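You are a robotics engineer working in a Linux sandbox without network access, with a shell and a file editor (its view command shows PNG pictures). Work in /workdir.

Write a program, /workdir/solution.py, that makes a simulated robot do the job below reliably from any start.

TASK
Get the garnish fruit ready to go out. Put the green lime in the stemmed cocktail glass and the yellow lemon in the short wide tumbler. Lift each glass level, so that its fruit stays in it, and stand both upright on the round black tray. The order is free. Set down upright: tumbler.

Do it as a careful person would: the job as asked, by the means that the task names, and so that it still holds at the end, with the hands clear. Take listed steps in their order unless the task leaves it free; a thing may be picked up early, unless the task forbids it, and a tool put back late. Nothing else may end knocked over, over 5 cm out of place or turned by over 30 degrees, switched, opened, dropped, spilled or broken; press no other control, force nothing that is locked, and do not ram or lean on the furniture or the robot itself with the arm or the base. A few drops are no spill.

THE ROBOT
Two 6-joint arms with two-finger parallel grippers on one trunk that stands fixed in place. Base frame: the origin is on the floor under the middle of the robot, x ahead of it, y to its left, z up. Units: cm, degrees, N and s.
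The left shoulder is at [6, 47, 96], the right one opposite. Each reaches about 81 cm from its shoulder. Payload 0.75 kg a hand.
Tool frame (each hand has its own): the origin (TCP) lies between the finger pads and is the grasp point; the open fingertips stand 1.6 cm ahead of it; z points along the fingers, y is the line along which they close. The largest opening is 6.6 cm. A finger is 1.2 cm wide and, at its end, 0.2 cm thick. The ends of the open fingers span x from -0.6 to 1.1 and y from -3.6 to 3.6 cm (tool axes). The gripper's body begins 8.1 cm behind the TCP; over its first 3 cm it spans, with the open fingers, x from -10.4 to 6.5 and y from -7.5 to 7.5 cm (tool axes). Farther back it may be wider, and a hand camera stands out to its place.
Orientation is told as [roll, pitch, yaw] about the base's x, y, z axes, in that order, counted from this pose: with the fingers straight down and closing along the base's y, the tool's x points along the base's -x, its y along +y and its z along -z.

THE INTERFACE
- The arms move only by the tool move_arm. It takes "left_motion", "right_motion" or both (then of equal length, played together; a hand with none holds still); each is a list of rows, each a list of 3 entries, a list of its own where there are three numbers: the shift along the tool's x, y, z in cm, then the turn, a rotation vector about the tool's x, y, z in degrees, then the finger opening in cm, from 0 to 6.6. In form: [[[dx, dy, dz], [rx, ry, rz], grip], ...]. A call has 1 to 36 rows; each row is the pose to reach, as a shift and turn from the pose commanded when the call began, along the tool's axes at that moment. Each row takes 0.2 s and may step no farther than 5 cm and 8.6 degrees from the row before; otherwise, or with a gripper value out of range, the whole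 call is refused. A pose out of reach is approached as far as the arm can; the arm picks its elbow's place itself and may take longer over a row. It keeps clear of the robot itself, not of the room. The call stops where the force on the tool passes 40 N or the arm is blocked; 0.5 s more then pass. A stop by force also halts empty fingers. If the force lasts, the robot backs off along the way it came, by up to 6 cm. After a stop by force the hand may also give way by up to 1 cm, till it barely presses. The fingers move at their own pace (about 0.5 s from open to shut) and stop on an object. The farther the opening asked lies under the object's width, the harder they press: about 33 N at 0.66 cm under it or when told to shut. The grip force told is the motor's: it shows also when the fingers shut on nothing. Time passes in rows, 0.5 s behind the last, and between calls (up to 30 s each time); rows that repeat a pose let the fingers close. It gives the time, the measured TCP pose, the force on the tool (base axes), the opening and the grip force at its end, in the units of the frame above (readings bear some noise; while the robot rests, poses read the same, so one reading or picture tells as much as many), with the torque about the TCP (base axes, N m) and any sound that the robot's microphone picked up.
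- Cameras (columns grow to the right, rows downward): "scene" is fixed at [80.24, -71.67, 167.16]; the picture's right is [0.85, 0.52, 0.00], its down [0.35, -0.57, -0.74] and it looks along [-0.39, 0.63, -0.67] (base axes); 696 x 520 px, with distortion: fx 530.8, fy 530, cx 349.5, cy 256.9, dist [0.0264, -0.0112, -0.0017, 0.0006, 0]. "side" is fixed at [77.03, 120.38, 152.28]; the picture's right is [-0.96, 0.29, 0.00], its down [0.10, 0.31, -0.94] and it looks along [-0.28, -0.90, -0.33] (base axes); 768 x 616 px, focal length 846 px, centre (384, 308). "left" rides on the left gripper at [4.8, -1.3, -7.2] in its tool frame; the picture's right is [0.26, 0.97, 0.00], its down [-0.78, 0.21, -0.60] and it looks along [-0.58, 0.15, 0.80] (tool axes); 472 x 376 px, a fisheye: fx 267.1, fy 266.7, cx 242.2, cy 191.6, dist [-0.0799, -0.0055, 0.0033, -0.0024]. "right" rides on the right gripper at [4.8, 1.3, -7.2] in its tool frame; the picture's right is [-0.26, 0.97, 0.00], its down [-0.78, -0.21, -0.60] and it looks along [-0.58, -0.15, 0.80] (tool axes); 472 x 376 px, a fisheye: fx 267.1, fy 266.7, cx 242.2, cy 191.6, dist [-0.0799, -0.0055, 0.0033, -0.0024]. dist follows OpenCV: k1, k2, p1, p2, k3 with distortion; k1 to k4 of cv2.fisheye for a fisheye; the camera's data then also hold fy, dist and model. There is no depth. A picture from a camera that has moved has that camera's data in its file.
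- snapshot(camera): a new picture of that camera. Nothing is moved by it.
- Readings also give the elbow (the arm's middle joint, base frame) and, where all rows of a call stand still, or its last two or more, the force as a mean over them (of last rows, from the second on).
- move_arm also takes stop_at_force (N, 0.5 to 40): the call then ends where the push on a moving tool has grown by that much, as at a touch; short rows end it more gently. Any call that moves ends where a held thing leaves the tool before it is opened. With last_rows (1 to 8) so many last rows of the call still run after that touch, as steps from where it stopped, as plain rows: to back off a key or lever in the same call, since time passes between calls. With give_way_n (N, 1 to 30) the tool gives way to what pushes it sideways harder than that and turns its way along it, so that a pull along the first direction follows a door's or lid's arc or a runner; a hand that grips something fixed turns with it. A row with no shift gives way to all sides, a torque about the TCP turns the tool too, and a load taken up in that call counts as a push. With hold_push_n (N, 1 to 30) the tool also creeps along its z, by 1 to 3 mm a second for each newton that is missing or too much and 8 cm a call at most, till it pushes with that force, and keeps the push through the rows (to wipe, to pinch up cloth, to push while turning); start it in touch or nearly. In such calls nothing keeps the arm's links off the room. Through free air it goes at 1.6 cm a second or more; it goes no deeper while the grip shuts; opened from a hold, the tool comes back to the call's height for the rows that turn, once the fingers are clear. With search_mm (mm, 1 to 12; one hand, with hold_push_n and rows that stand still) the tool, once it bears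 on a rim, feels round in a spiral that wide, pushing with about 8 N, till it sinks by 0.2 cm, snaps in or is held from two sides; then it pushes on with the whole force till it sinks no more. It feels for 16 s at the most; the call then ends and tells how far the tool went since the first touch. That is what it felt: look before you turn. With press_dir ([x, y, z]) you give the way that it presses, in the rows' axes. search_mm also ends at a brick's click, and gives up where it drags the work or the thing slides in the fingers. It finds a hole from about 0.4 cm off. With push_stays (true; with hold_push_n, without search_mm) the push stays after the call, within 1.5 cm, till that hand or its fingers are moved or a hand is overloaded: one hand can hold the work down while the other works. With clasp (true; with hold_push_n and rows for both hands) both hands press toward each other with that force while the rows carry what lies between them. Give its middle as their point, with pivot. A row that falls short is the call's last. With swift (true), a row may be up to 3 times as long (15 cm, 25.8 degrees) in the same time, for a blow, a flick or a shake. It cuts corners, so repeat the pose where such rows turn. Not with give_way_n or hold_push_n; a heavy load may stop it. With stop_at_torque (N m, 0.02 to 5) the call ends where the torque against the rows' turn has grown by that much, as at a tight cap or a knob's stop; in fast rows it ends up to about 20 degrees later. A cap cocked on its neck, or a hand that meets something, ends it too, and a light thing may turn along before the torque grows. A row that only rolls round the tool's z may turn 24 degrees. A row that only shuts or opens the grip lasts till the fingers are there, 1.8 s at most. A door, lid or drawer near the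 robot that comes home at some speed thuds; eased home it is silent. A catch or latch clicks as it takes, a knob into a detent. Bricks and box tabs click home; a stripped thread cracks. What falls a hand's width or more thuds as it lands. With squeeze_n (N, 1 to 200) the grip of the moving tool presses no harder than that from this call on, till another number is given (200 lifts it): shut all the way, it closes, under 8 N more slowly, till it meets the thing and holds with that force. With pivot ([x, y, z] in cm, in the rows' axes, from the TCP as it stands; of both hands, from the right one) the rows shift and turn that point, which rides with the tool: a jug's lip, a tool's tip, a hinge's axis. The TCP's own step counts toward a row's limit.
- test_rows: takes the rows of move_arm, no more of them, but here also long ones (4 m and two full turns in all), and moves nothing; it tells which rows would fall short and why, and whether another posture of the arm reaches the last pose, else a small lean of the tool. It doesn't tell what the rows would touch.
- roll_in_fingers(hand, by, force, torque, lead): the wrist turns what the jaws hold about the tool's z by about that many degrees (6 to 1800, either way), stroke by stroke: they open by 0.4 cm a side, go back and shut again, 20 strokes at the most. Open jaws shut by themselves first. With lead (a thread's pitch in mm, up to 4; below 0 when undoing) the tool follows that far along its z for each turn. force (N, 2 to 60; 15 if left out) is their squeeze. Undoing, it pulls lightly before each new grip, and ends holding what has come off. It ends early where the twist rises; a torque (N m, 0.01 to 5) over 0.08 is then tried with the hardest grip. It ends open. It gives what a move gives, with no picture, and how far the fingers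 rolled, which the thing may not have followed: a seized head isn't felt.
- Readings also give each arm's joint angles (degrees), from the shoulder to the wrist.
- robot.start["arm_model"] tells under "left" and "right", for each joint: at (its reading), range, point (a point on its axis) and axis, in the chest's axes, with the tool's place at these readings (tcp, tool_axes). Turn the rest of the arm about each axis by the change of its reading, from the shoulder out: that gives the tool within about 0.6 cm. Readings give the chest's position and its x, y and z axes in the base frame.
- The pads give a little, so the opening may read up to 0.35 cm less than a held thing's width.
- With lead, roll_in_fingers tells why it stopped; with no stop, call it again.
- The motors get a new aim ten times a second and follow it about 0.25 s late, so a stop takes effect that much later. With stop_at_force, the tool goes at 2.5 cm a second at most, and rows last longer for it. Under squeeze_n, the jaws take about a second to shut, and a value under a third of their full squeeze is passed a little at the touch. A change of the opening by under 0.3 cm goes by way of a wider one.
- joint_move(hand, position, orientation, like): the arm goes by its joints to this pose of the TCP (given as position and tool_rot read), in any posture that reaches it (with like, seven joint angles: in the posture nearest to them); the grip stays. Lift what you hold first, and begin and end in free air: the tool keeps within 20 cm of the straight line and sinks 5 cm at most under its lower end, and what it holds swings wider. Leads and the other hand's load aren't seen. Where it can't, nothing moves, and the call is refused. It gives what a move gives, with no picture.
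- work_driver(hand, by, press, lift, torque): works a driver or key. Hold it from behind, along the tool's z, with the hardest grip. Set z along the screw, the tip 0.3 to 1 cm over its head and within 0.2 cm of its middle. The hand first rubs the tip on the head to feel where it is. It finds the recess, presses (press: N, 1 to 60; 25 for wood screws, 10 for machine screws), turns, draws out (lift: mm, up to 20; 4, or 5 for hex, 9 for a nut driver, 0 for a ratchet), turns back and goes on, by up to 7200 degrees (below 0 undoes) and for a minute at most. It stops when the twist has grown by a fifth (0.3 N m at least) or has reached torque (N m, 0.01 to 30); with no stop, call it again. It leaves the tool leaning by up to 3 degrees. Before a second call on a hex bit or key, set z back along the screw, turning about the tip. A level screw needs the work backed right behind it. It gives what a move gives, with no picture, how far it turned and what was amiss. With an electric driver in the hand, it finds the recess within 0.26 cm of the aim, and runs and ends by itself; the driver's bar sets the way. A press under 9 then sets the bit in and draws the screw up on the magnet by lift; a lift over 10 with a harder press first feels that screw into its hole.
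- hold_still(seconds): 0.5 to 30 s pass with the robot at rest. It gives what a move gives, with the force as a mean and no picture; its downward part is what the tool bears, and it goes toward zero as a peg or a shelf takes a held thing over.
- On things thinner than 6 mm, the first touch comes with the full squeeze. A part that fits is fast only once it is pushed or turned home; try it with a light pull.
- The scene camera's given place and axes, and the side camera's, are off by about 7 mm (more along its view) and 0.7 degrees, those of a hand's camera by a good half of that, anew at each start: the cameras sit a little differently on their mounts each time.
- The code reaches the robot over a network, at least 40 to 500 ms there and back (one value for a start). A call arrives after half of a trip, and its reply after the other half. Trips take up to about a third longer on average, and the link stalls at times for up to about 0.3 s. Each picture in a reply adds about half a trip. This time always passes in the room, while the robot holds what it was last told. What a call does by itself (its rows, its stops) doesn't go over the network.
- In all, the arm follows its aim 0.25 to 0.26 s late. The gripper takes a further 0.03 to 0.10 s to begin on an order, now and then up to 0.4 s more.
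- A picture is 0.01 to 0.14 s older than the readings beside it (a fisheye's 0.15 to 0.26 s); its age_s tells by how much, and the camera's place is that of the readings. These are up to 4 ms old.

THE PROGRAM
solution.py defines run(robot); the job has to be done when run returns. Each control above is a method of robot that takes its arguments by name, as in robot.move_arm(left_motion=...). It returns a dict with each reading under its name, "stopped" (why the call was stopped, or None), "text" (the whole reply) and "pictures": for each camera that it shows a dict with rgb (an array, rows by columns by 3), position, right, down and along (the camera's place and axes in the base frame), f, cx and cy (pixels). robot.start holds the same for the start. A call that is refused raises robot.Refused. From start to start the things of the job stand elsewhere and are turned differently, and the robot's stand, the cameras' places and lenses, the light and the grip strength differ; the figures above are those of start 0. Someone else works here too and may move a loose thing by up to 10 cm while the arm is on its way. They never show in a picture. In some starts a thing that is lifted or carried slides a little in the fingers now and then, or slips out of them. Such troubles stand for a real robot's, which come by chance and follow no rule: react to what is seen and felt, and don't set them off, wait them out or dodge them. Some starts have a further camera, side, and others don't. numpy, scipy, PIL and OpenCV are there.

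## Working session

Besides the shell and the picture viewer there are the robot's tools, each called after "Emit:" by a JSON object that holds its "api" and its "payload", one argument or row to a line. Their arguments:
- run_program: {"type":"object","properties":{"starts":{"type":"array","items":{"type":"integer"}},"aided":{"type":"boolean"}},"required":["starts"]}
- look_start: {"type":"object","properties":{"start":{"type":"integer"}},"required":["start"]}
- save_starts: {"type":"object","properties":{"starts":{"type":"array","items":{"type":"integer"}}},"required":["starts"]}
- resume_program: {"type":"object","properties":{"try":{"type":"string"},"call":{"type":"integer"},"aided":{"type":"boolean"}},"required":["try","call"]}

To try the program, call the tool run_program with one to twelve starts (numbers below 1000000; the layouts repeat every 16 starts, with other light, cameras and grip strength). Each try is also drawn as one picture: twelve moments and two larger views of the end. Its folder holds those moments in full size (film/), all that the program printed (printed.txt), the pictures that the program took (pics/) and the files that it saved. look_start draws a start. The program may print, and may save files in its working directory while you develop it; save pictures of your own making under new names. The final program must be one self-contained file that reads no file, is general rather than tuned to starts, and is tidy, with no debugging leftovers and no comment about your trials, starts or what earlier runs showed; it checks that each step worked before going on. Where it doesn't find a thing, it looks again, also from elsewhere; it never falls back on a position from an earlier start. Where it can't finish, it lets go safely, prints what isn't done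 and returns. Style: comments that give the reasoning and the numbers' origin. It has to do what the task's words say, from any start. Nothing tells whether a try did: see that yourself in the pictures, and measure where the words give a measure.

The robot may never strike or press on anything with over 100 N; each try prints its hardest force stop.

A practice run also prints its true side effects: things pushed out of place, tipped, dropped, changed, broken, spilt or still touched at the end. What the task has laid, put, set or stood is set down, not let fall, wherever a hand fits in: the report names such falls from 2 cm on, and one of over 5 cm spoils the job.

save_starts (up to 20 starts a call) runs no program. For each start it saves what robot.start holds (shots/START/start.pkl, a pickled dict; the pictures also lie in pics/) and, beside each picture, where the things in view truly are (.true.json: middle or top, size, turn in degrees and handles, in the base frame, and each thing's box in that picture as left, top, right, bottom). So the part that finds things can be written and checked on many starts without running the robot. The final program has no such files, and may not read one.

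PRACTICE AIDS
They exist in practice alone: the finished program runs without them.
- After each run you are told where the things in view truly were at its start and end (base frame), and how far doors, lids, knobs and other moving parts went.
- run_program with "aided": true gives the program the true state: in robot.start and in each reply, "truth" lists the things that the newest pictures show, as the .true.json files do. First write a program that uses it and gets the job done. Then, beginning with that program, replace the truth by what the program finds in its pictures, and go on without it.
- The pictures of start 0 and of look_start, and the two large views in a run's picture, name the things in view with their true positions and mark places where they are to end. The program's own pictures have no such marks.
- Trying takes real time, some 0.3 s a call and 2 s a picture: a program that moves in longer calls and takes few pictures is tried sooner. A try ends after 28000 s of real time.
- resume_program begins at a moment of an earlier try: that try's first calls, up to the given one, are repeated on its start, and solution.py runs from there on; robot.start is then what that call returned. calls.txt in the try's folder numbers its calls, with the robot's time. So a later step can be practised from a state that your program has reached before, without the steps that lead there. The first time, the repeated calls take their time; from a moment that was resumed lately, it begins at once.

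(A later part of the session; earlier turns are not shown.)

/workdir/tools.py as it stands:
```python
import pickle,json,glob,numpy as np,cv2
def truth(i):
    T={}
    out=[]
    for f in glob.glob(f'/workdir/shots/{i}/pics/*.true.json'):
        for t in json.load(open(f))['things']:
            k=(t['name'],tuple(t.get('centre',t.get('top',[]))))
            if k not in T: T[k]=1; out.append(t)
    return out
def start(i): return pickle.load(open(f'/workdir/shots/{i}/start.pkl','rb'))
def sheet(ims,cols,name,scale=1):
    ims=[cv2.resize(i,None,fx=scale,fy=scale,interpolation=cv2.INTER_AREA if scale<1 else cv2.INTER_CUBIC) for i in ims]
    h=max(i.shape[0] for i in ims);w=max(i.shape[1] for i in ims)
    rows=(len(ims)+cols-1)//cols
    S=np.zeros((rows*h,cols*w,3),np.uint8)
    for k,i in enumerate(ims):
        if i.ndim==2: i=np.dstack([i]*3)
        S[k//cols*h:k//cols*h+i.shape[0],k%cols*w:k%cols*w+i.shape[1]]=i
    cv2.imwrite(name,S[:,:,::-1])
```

View /workdir/v/scene0.png

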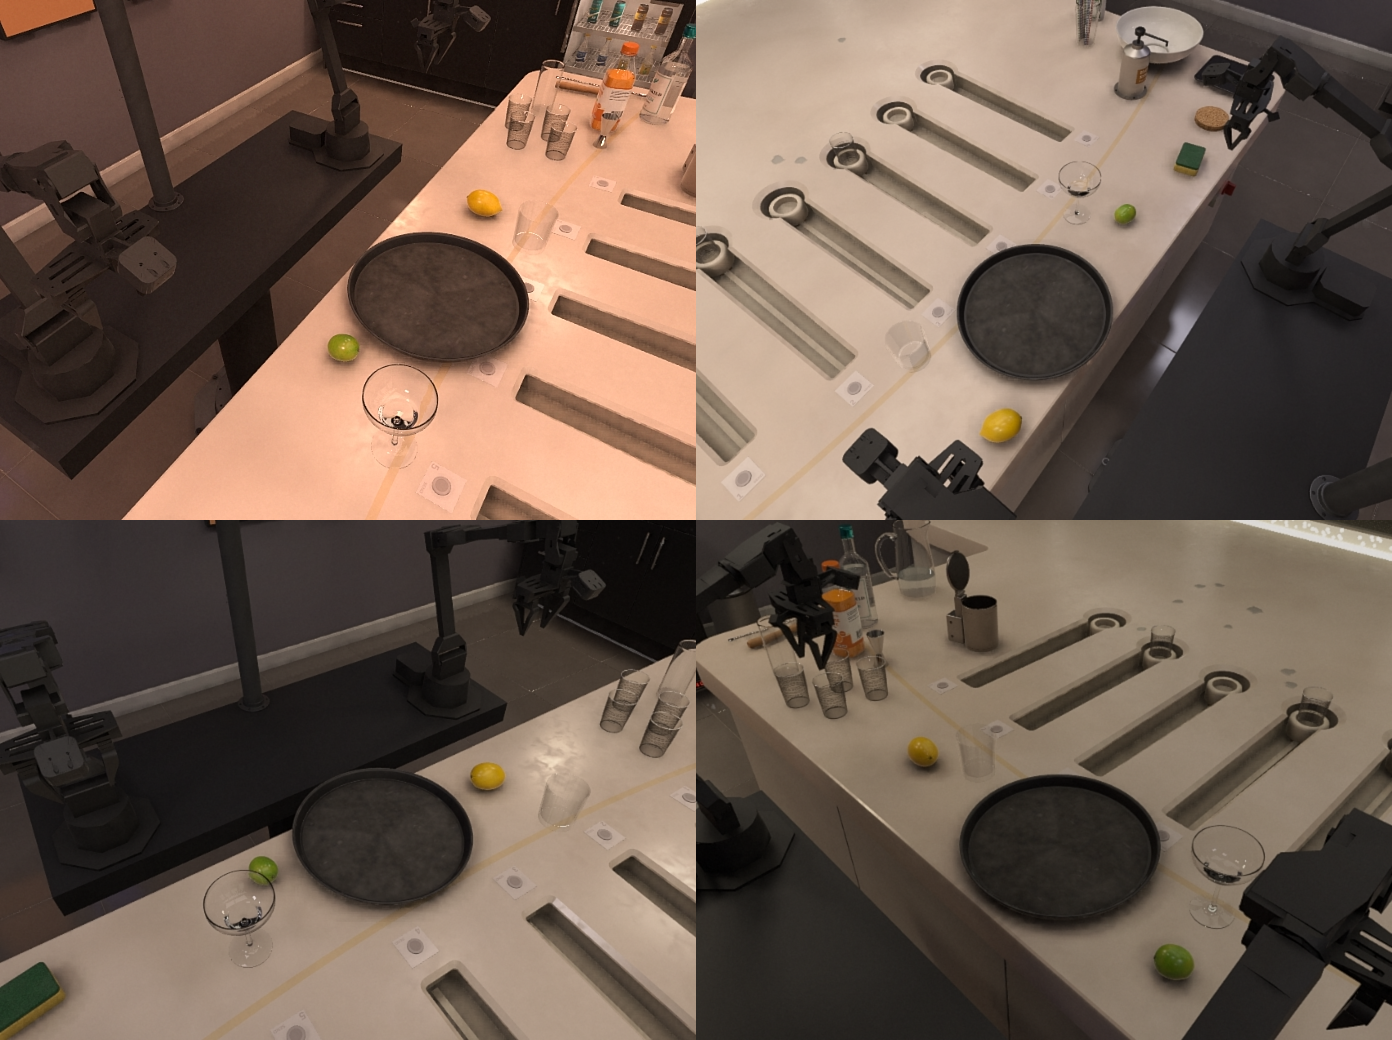

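View /workdir/v/scene1.png

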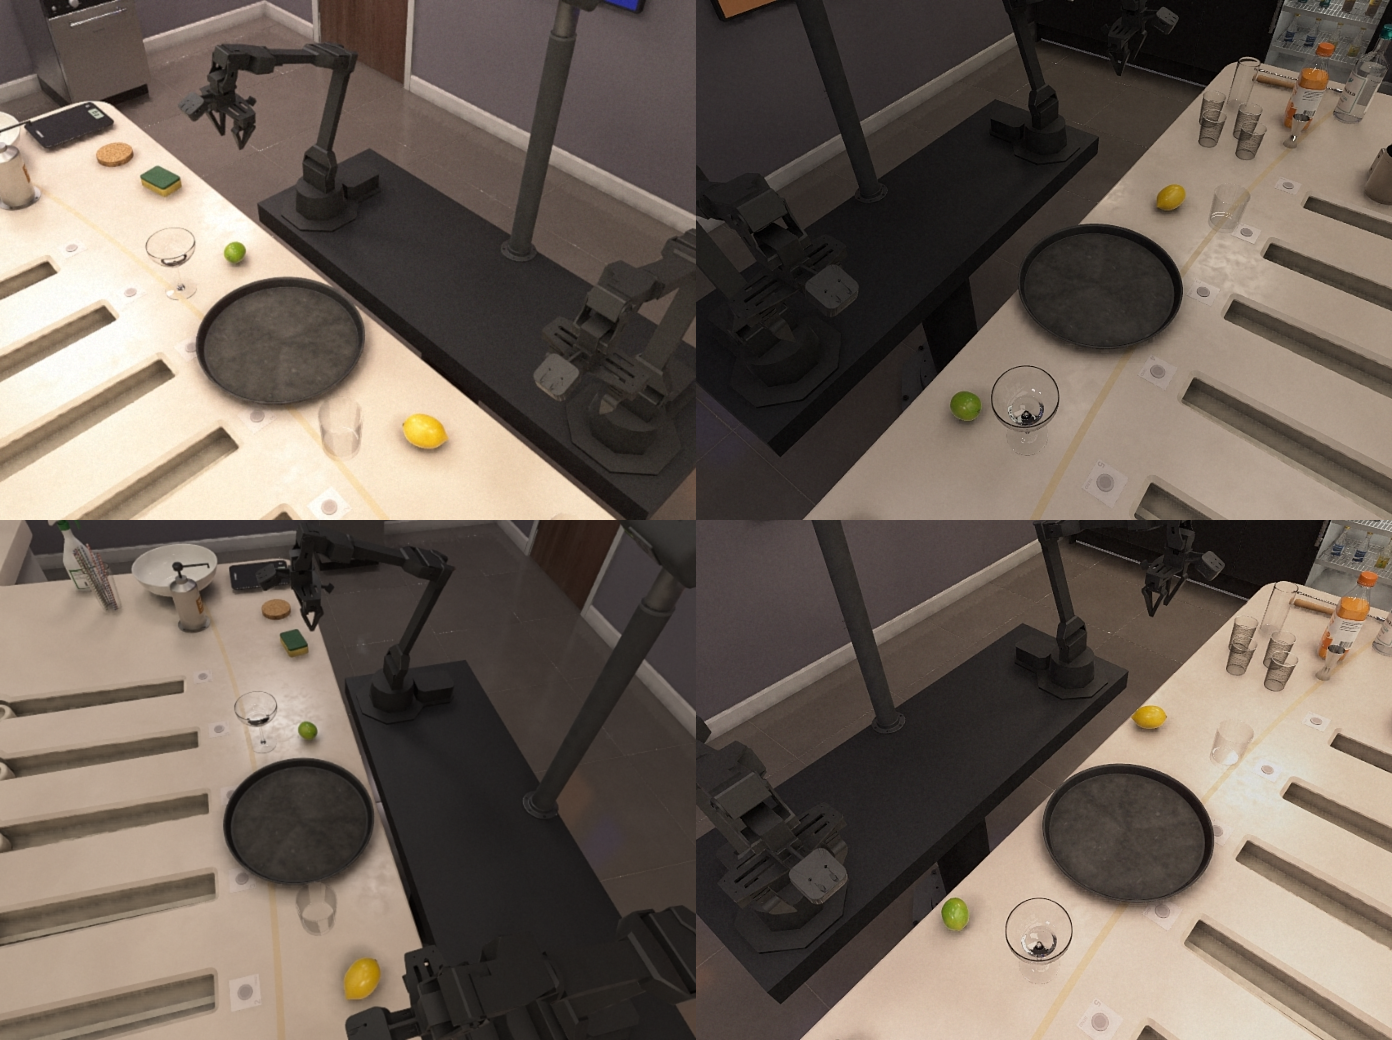

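View /workdir/v/scene2.png

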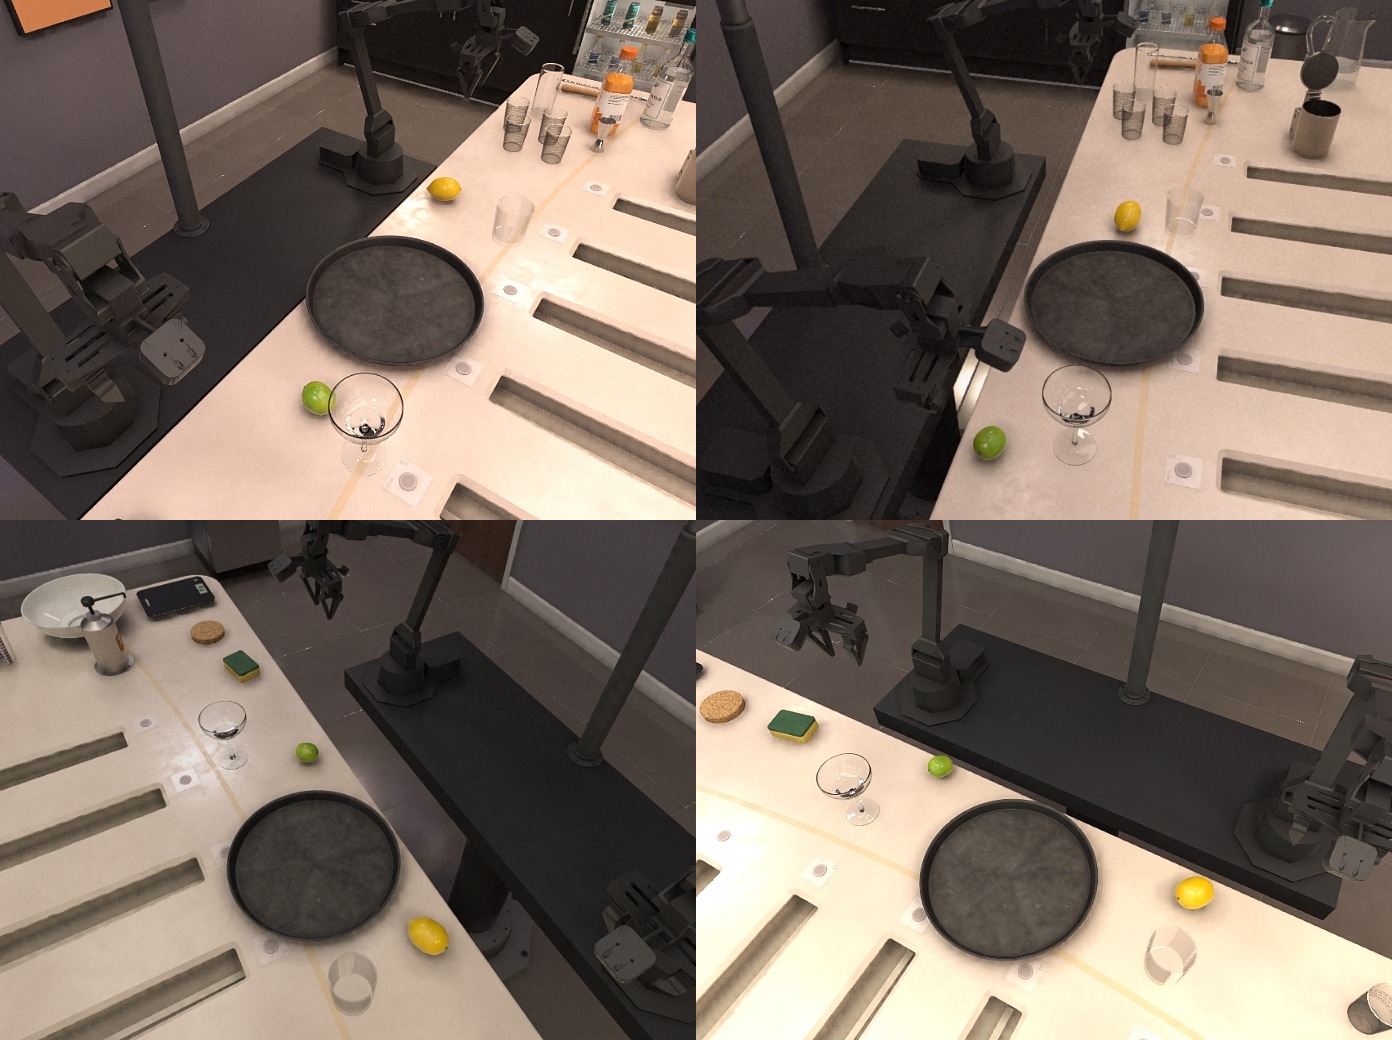

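View /workdir/v/scene3.png

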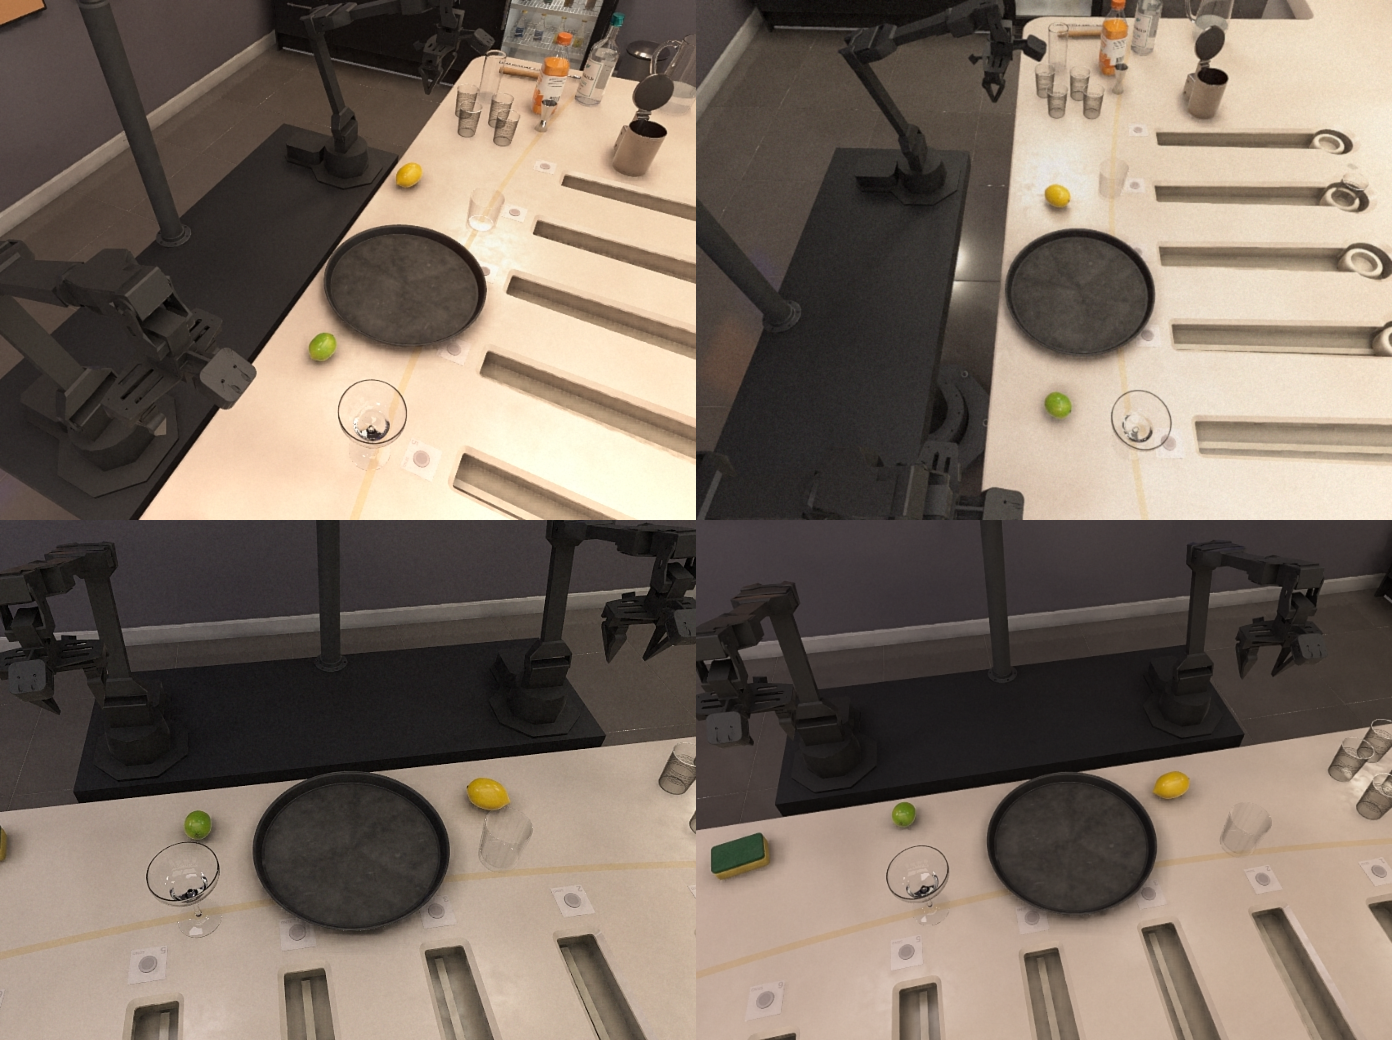

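```bash
cd /workdir; python3 -c "
from tools import *
import json
for name,tag in (('tumbler','tum'),('cocktail glass','ck')):
  ims=[]
  for cam in ('scene','side'):
    for i in range(16):
        s=start(i)
        th=[t for t in json.load(open(f'shots/{i}/pics/000_{cam}.true.json'))['things'] if t['name']==name]
        if not th: ims.append(np.zeros((170,170,3),np.uint8)); continue
        b=th[0]['box']; cx,cy=(b[0]+b[2])/2,(b[1]+b[3])/2; r=max(b[2]-b[0],b[3]-b[1])*0.65
        M=np.array([[85/r,0,85-cx*85/r],[0,85/r,85-cy*85/r]])
        ims.append(cv2.warpAffine(s['pictures'][cam]['rgb'],M,(170,170),flags=cv2.INTER_CUBIC))
  sheet(ims,8,f'v/{tag}.png')
for i in range(16):
    p=start(i)['pictures']['side']; print(i,p['position'],p['along'],p['f'])
"; python3 -c "import torch" ; python3 -c "import mujoco"; python3 -c "import matplotlib"; python3 -c "import sklearn"; which gcc g++ clang
```

```text
0 [ 77.03 120.38 152.28] [-0.276  -0.9038 -0.3272] 846.2
1 [ 77.98 -79.9  147.37] [-0.446   0.7741 -0.4493] 752.3
2 [121.61  36.36 135.07] [-0.8965 -0.3555 -0.2644] 592.0
3 [ 70.95  82.83 138.36] [-0.4189 -0.8383 -0.3489] 692.4
4 [ 60.34 -86.5  145.01] [-0.3238  0.8323 -0.4499] 703.6
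5 [111.5   65.93 139.6 ] [-0.7263 -0.6014 -0.3329] 640.2
6 [ 84.65 -69.41 145.61] [-0.6333  0.6282 -0.452 ] 726.3
7 [ 79.01  80.71 136.27] [-0.4896 -0.8077 -0.3286] 696.4
8 [135.62  66.21 151.41] [-0.8124 -0.4895 -0.317 ] 846.2
9 [ 82.51  70.34 149.27] [-0.5682 -0.6927 -0.4442] 693.3
10 [ 89.69 -77.38 146.26] [-0.5434  0.7077 -0.4514] 719.5
11 [ 86.44 -67.59 148.85] [-0.6021  0.6385 -0.4794] 712.4
12 [123.79 -15.24 134.46] [-0.9564  0.1232 -0.2647] 638.4
13 [ 90.56 117.57 138.53] [-0.4047 -0.8843 -0.2328] 846.2
14 [ 70.07 -82.61 138.16] [-0.44    0.8293 -0.3446] 726.9
15 [111.48  49.94 133.47] [-0.8365 -0.4823 -0.2601] 604.2Traceback (most recent call last):
  File "<string>", line 1, in <module>
    import torch
ModuleNotFoundError: No module named 'torch'
Traceback (most recent call last):
  File "<string>", line 1, in <module>
    import matplotlib
ModuleNotFoundError: No module named 'matplotlib'
Traceback (most recent call last):
  File "<string>", line 1, in <module>
    import sklearn
ModuleNotFoundError: No module named 'sklearn'
which: no gcc in (/usr/local/sbin:/usr/local/bin:/usr/sbin:/usr/bin:/sbin:/bin)
which: no g++ in (/usr/local/sbin:/usr/local/bin:/usr/sbin:/usr/bin:/sbin:/bin)
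which: no clang in (/usr/local/sbin:/usr/local/bin:/usr/sbin:/usr/bin:/sbin:/bin)
```

View /workdir/v/tum.png

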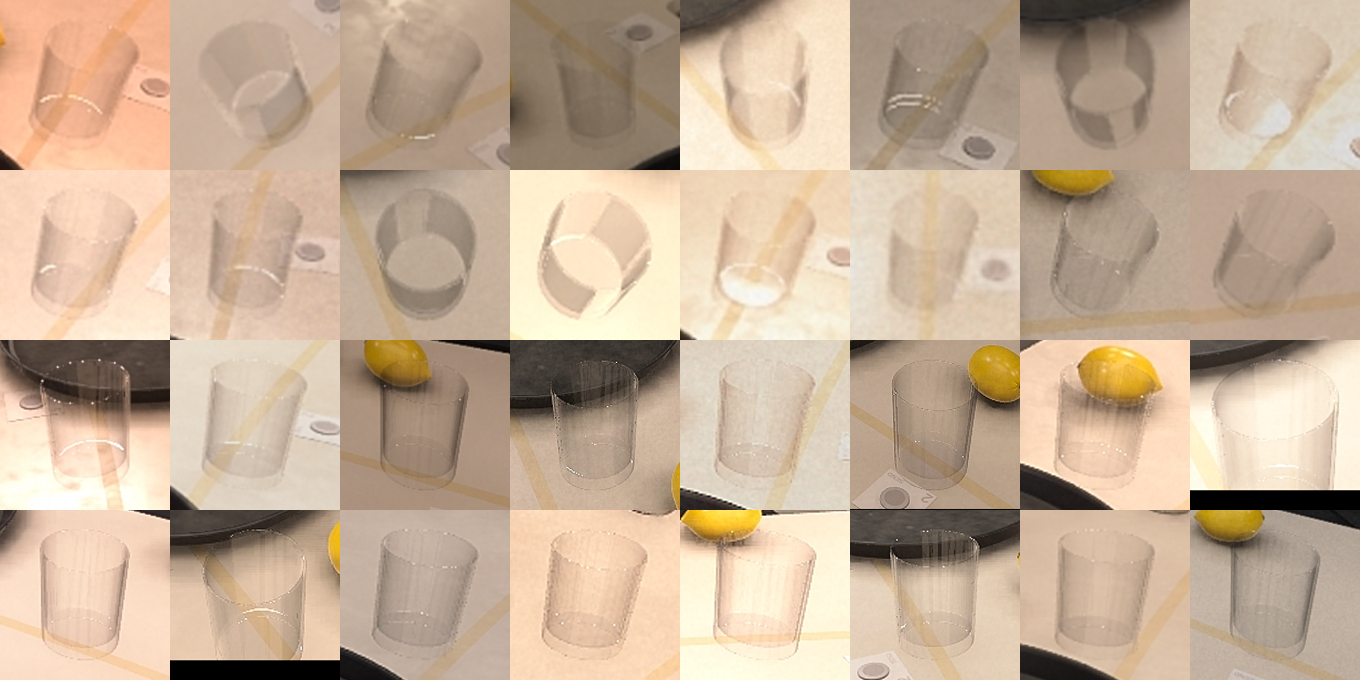

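View /workdir/v/ck.png

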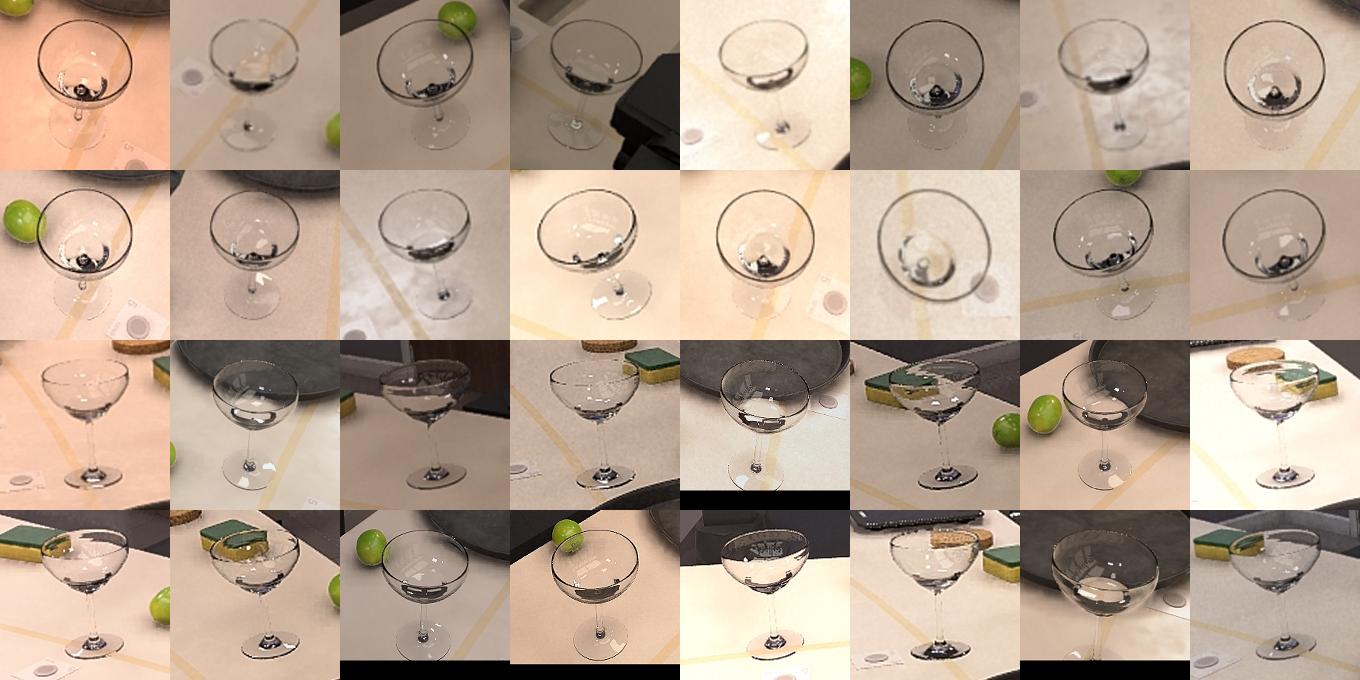

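```bash
mkdir -p /workdir/src; cd /workdir; cat > src/base0.py <<'E'
import pickle, time
import cv2
import numpy as np
from scipy.spatial.transform import Rotation as Rot

DOWN = np.diag([-1.0, 1.0, -1.0])
UP = np.array([0.0, 0.0, 1.0])
def rot_of(rpy): return Rot.from_euler('xyz', rpy, degrees=True).as_matrix() @ DOWN
def rpy_of(R): return Rot.from_matrix(R @ DOWN.T).as_euler('xyz', degrees=True)
def turn(axis, deg): return Rot.from_rotvec(np.radians(deg) * np.asarray(axis, float)).as_matrix()
def tool_axes(az, tilt, roll=0.0):
    return turn(UP, az) @ turn([0, 1, 0], -tilt) @ DOWN @ turn(UP, roll)
LOG=[]
def keep(tag, r):
    LOG.append((tag, {k: v for k, v in r.items()}))
def dump():
    pickle.dump(LOG, open('log.pkl', 'wb'))
class Arm:
    def __init__(s, robot, side):
        s.robot, s.side = robot, side
        s.take(robot.start)
        s.cp, s.cR = s.p.copy(), s.R.copy()
        s.grip = 6.6
        s.sh = np.array([6, 47 if side == 'left' else -47, 96.])
    def take(s, r):
        s.r = r
        s.p = np.array(r[s.side + '_position']); s.R = rot_of(r[s.side + '_tool_rot'])
        s.q = np.array(r[s.side + '_joint angles']); s.w = r[s.side + '_width']; s.F = np.array(r[s.side + '_wrist_force'])
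    def az(s, p): return np.degrees(np.arctan2(p[1] - s.sh[1], p[0] - s.sh[0]))
    def go(s, p=None, R=None, grip=None, step=3.0, astep=7.0, hold=0, tag='', **kw):
        p = s.cp if p is None else np.array(p, float); R = s.cR if R is None else R
        if grip is not None: s.grip = grip
        rv = Rot.from_matrix(s.cR.T @ R).as_rotvec(degrees=True); d = s.cR.T @ (p - s.cp)
        n = int(max(1, np.ceil(np.linalg.norm(d) / step), np.ceil(np.linalg.norm(rv) / astep)))
        n = min(n, 36 - hold)
        rows = [[list(d * min(k, n) / n), list(rv * min(k, n) / n), s.grip] for k in range(1, n + 1 + hold)]
        t = time.time()
        r = s.robot.move_arm(**{s.side + '_motion': rows}, **kw)
        s.take(r); keep(s.side + ':' + tag, r)
        print(len(LOG)-1, s.side, tag, 't', r['time_s'], 'err', (s.p - p).round(2), Rot.from_matrix(s.R @ R.T).as_rotvec(degrees=True).round(1), 'F', s.F, 'w', s.w, r[s.side+'_finger_force'], 'q', s.q, r['stopped'], list(r['pictures']))
        if r['stopped']: s.cp, s.cR = s.p.copy(), s.R.copy(); print(r['text'])
        else: s.cp, s.cR = p.copy(), R.copy()
        return r
def thing(r, name):
    for t in r.get('truth', []):
        if t['name'] == name: return t
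E
cat > src/e1.py <<'E'
def run(robot):
    try: go(robot)
    finally: dump()
def go(robot):
    print(robot.start['truth'])
    print([a for a in dir(robot) if not a.startswith('_')])
    L, Rr = Arm(robot, 'left'), Arm(robot, 'right')
    for a, name in ((L, 'tumbler'), (Rr, 'cocktail glass')):
        c = np.array(thing(robot.start, name)['centre'])
        az = a.az(c); u = np.array([np.cos(np.radians(az)), np.sin(np.radians(az)), 0])
        top = c.copy(); top[2] = 2 * c[2] - 90
        r = a.go(top - 20 * u + [0, 0, 12], tool_axes(az, 0), tag='far')
        if a is L: print(r['text']); print(r.keys())
        r = a.go(top - 12 * u + [0, 0, 8], tool_axes(az, 10), tag='mid')
        r = a.go(top - 6 * u + [0, 0, 4], tool_axes(az, 25), tag='near')
        r = robot.snapshot(camera=a.side); keep('snap', r)
        if a is L: print(r['text']); print(r.keys())
        r = a.go(top + [0, 0, 10], tool_axes(az, 45), tag='over')
        r = a.go(top + [0, 0, 10], tool_axes(az, 45, 85), tag='roll')
        keep('side', robot.snapshot(camera='side'))
        r = a.go(top + [0, 0, 10], tool_axes(az, 45, 170), tag='roll')
        r = a.go(top + [0, 0, 5], tool_axes(az, 45, 170), tag='roll')
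        keep('side', robot.snapshot(camera='side'))
E
cat src/base0.py src/e1.py > solution.py
```

```text
(no output)
```

Emit:
{"api": "run_program", "payload": {
  "starts": [3],
  "aided": true
}}

```text
start 3: the program ran to its end; ended at 29 s after 20 calls; force stops 0; side effects: none; picture: runs/002_start3/film.png
truly, at the start (base frame, cm): lime middle [39.7, -29.2, 92.3], turned 128.0 degrees; cocktail glass middle [53.1, -27.0, 97.0], turned 173.0 degrees; lemon middle [43.6, 37.2, 92.8], turned -100.0 degrees; tumbler middle [49.5, 26.4, 94.6], turned 162.0 degrees; round tray middle [46.0, 0.0, 91.3], turned -90.0 degrees; plastic cup middle [40.0, 66.0, 94.4], turned -90.0 degrees; sponge middle [37.0, -66.0, 91.6]; plastic cup middle [51.0, 66.0, 94.4], turned 10.0 degrees; plastic cup middle [36.0, 76.0, 94.4], turned 60.0 degrees; plastic cup middle [47.0, 75.0, 94.4], turned -40.0 degrees; lane two send button middle [62.1, 35.2, 90.2], slid to -0.0 (shut 0.0, open 0.2); lane five send button middle [62.9, -34.4, 90.2], slid to -0.0 (shut 0.0, open 0.2); lane one send button middle [65.0, 58.7, 90.2], slid to -0.0 (shut 0.0, open 0.2)
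truly, at the end (base frame, cm): lime middle [39.7, -29.2, 92.3], turned 128.0 degrees; cocktail glass middle [59.4, -22.9, 97.0], turned 176.0 degrees; lemon middle [43.6, 37.2, 92.8], turned -100.0 degrees; tumbler middle [49.5, 26.4, 94.6], turned 162.0 degrees; round tray middle [46.0, 0.0, 91.3], turned -90.0 degrees; lane two send button middle [62.1, 35.2, 90.2], slid to -0.0 (shut 0.0, open 0.2); lane five send button middle [62.9, -34.4, 90.2], slid to -0.0 (shut 0.0, open 0.2); lane three send button middle [60.7, 12.0, 90.2], slid to -0.0 (shut 0.0, open 0.2); lane four send button middle [61.1, -11.1, 90.2], slid to -0.0 (shut 0.0, open 0.2); lane one send button middle [65.0, 58.7, 90.2], slid to -0.0 (shut 0.0, open 0.2); lane six send button middle [66.3, -57.7, 90.2], slid to -0.0 (shut 0.0, open 0.2); plastic cup middle [51.0, 66.0, 94.4], turned 10.0 degrees; plastic cup middle [40.0, 66.0, 94.4], turned -90.0 degrees
truly, parts that move: lane two send button slides from 0 (shut) to 2 (open) mm: -0 at the start, -0 to -0 on the way, -0 at the end; lane five send button slides from 0 (shut) to 2 (open) mm: -0 at the start, -0 to -0 on the way, -0 at the end; lane one send button slides from 0 (shut) to 2 (open) mm: -0 at the start, -0 to -0 on the way, -0 at the end; lane three send button slides from 0 (shut) to 2 (open) mm: -0 at the start, -0 to -0 on the way, -0 at the end; lane four send button slides from 0 (shut) to 2 (open) mm: -0 at the start, -0 to -0 on the way, -0 at the end; lane six send button slides from 0 (shut) to 2 (open) mm: -0 at the start, -0 to -0 on the way, -0 at the end
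]
chest position: [0.0, 0.02, 95.99]
chest axes: [[1.0, 0.0, 0.0], [0.0, 1.0, 0.0], [0.0, 0.0, 1.0]]
dict_keys(['stopped', 'text', 'time_s', 'left_position', 'left_tool_rot', 'left_wrist_force', 'left_torque', 'left_width', 'left_finger_force', 'left_joint angles', 'left_elbow', 'right_position', 'right_tool_rot', 'right_wrist_force', 'right_torque', 'right_width', 'right_finger_force', 'right_joint angles', 'right_elbow', "left joints allow a turn about the tool's z of", 'chest position', 'chest axes', 'truth', 'pictures'])
1 left mid t 3.0 err [-0.18  0.17  0.24] [0.4 0.1 0.2] F [-4.3  3.1  0.3] w 6.59 0.1 q [25.4 -6.6  0.  95.4 -0.3 81.4  0.2] None []
2 left near t 4.3 err [0.05 0.11 0.46] [ 0.3 -0.   0.2] F [0.6 0.3 5. ] w 6.59 0.0 q [ 25.4  -3.5   0.  102.2  -0.4  56.5   0.2] None []
taken
dict_keys(['stopped', 'text', 'taken', 'truth', 'pictures'])
4 left over t 6.0 err [-0.27 -0.03 -0.3 ] [ 0.6  0.6 -0.3] F [-7.9  2.4 -1.7] w 6.59 0.0 q [25.6 -3.4  0.  99.3 -0.4 40.   0.1] None []
5 left roll t 9.3 err [-0.07  0.04 -0.16] [0.1 0.3 0.3] F [-3.8  1.2 -0.9] w 6.59 0.0 q [ 25.5  -3.4   0.   99.3  -0.6  39.4 -84.3] None []
7 left roll t 13.0 err [-0.1   0.04 -0.19] [0.2 0.4 0.3] F [-2.6  1.9  0.2] w 6.59 0.1 q [  25.5   -3.4    0.    99.2   -0.5   39.6 -169.3] None []
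8 left roll t 14.1 err [ 0.12 -0.06  0.39] [ 0.  -0.1  0.3] F [ 1.6 -0.2  6.7] w 6.59 0.0 q [  25.5   -1.7    0.   106.1   -0.7   30.5 -169.1] None []
10 right far t 16.1 err [-0.24 -0.26 -0.14] [-0.1  0.1 -0.5] F [-10.   -6.   -8.7] w 6.59 0.0 q [ 2.280e+01 -6.800e+00  0.000e+00  7.860e+01 -1.000e-01  1.083e+02
  2.000e-01] None []
11 right mid t 17.4 err [-0.27 -0.12  0.13] [-0.4  0.1  0. ] F [-3.6 -2.   0.1] w 6.59 0.0 q [23.2  0.2  0.  78.7 -0.3 91.4  0. ] None []
12 right near t 18.7 err [-0.17 -0.19  0.38] [-0.3 -0.  -0. ] F [0.5 1.1 4.9] w 6.59 0.1 q [23.   1.1  0.  87.7 -0.3 66.3 -0.1] None []
14 right over t 20.3 err [-0.1  -0.22 -0.27] [-0.7  0.7 -0.2] F [-12.1  -5.8  -7.1] w 6.59 0.0 q [23.   2.4  0.  83.1 -0.6 50.4  0.2] None []
15 right roll t 23.8 err [ 0.05 -0.01 -0.21] [-0.5  0.2 -0.1] F [3.5 1.1 3.3] w 6.59 0.0 q [23.2  2.5  0.  83.1 -0.5 49.7 85.2] None []
17 right roll t 27.6 err [-0.01  0.08 -0.25] [-0.8  0.2  0.6] F [-1.4  0.4  0.1] w 6.59 0.0 q [ 23.2   2.5   0.   83.2  -0.2  49.8 169.3] None []
18 right roll t 28.7 err [0.04 0.02 0.15] [-0.5  0.2  0.4] F [2.3 1.6 6.3] w 6.59 0.0 q [ 2.300e+01  2.500e+00  0.000e+00  9.190e+01 -1.000e-01  4.080e+01
  1.694e+02] None []
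```

```bash
cd /workdir; ls -R runs | head -60; head -c 6000 runs/002_start3/printed.txt | tail -c 2600; cat runs/002_start3/calls.txt | cut -c1-200 | head; python3 -c "
from tools import *
L=pickle.load(open('runs/002_start3/log.pkl','rb'))
ims=[]
for tag,r in L:
    print(tag,[(t['name'],t['centre']) for t in r.get('truth',[]) if 'cock' in t['name']])
    for c,p in r['pictures'].items(): ims.append(cv2.resize(p['rgb'],(768,616),interpolation=cv2.INTER_CUBIC))
sheet(ims,3,'v/a.png',0.85)
"
```

```text
runs:
002_start3

runs/002_start3:
calls.txt
film
film.png
log.pkl
pics
printed.txt
solution.py

runs/002_start3/film:
00_0s.png
01_6s.png
02_6s.png
03_13s.png
04_13s.png
05_19s.png
06_19s.png
07_24s.png
08_24s.png
09_29s.png
10_29s.png
11_29s.png

runs/002_start3/pics:
000_left.json
000_left.png
000_right.json
000_right.png
000_scene.json
000_scene.png
000_side.json
000_side.png
004_left.json
004_left.png
008_side.json
008_side.png
012_side.json
012_side.png
017_right.json
017_right.png
021_side.json
021_side.png
024_side.json
024_side.png
0.2]
right_elbow: [1.8, -47.0, 126.3]
left joints allow a turn about the tool's z of: [170.0, -170.0]
chest position: [0.0, 0.02, 95.99]
chest axes: [[1.0, 0.0, 0.0], [0.0, 1.0, 0.0], [0.0, 0.0, 1.0]]
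dict_keys(['stopped', 'text', 'time_s', 'left_position', 'left_tool_rot', 'left_wrist_force', 'left_torque', 'left_width', 'left_finger_force', 'left_joint angles', 'left_elbow', 'right_position', 'right_tool_rot', 'right_wrist_force', 'right_torque', 'right_width', 'right_finger_force', 'right_joint angles', 'right_elbow', "left joints allow a turn about the tool's z of", 'chest position', 'chest axes', 'truth', 'pictures'])
1 left mid t 3.0 err [-0.18  0.17  0.24] [0.4 0.1 0.2] F [-4.3  3.1  0.3] w 6.59 0.1 q [25.4 -6.6  0.  95.4 -0.3 81.4  0.2] None []
2 left near t 4.3 err [0.05 0.11 0.46] [ 0.3 -0.   0.2] F [0.6 0.3 5. ] w 6.59 0.0 q [ 25.4  -3.5   0.  102.2  -0.4  56.5   0.2] None []
taken
dict_keys(['stopped', 'text', 'taken', 'truth', 'pictures'])
4 left over t 6.0 err [-0.27 -0.03 -0.3 ] [ 0.6  0.6 -0.3] F [-7.9  2.4 -1.7] w 6.59 0.0 q [25.6 -3.4  0.  99.3 -0.4 40.   0.1] None []
5 left roll t 9.3 err [-0.07  0.04 -0.16] [0.1 0.3 0.3] F [-3.8  1.2 -0.9] w 6.59 0.0 q [ 25.5  -3.4   0.   99.3  -0.6  39.4 -84.3] None []
7 left roll t 13.0 err [-0.1   0.04 -0.19] [0.2 0.4 0.3] F [-2.6  1.9  0.2] w 6.59 0.1 q [  25.5   -3.4    0.    99.2   -0.5   39.6 -169.3] None []
8 left roll t 14.1 err [ 0.12 -0.06  0.39] [ 0.  -0.1  0.3] F [ 1.6 -0.2  6.7] w 6.59 0.0 q [  25.5   -1.7    0.   106.1   -0.7   30.5 -169.1] None []
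10 right far t 16.1 err [-0.24 -0.26 -0.14] [-0.1  0.1 -0.5] F [-10.   -6.   -8.7] w 6.59 0.0 q [ 2.280e+01 -6.800e+00  0.000e+00  7.860e+01 -1.000e-01  1.083e+02
  2.000e-01] None []
11 right mid t 17.4 err [-0.27 -0.12  0.13] [-0.4  0.1  0. ] F [-3.6 -2.   0.1] w 6.59 0.0 q [23.2  0.2  0.  78.7 -0.3 91.4  0. ] None []
12 right near t 18.7 err [-0.17 -0.19  0.38] [-0.3 -0.  -0. ] F [0.5 1.1 4.9] w 6.59 0.1 q [23.   1.1  0.  87.7 -0.3 66.3 -0.1] None []
14 right over t 20.3 err [-0.1  -0.22 -0.27] [-0.7  0.7 -0.2] F [-12.1  -5.8  -7.1] w 6.59 0.0 q [23.   2.4  0.  83.1 -0.6 50.4  0.2] None []
15 right roll t 23.8 err [ 0.05 -0.01 -0.21] [-0.5  0.2 -0.1] F [3.5 1.1 3.3] w 6.59 0.0 q [23.2  2.5  0.  83.1 -0.5 49.7 85.2] None []
17 right roll t 27.6 err [-0.01  0.08 -0.25] [-0.8  0.2  0.6] F [-1.4  0.4  0.1] w 6.59 0.0 q [ 23.2   2.5   0.   83.2  -0.2  49.8 169.3] None []
18 right roll t 28.7 err [0.04 0.02 0.15] [-0.5  0.2  0.4] F [2.3 1.6 6.3] w 6.59 0.0 q [ 2.300e+01  2.500e+00  0.000e+00  9.190e+01 -1.000e-01  4.080e+01
  1.694e+02] None []
1 1.7 s move_arm
2 3.0 s move_arm
3 4.3 s move_arm
4 4.5 s snapshot
5 6.0 s move_arm
6 9.3 s move_arm
7 9.6 s snapshot
8 13.0 s move_arm
9 14.1 s move_arm
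10 14.3 s snapshot
left:far [('cocktail glass', [53.1, -27.0, 97.0])]
left:mid [('cocktail glass', [53.1, -27.0, 97.0])]
left:near [('cocktail glass', [53.1, -27.0, 97.0])]
snap [('cocktail glass', [53.1, -27.0, 97.0])]
left:over [('cocktail glass', [53.1, -27.0, 97.0])]
left:roll [('cocktail glass', [53.1, -27.0, 97.0])]
side [('cocktail glass', [53.1, -27.0, 97.0])]
left:roll [('cocktail glass', [53.1, -27.0, 97.0])]
left:roll [('cocktail glass', [53.1, -27.0, 97.0])]
side [('cocktail glass', [53.1, -27.0, 97.0])]
right:far [('cocktail glass', [53.1, -27.0, 97.0])]
right:mid [('cocktail glass', [53.1, -27.0, 97.0])]
right:near [('cocktail glass', [58.3, -23.6, 97.0])]
snap [('cocktail glass', [59.4, -22.9, 97.0])]
right:over [('cocktail glass', [59.4, -22.9, 97.0])]
right:roll [('cocktail glass', [59.4, -22.9, 97.0])]
side [('cocktail glass', [59.4, -22.9, 97.0])]
right:roll [('cocktail glass', [59.4, -22.9, 97.0])]
right:roll [('cocktail glass', [59.4, -22.9, 97.0])]
side [('cocktail glass', [59.4, -22.9, 97.0])]
```

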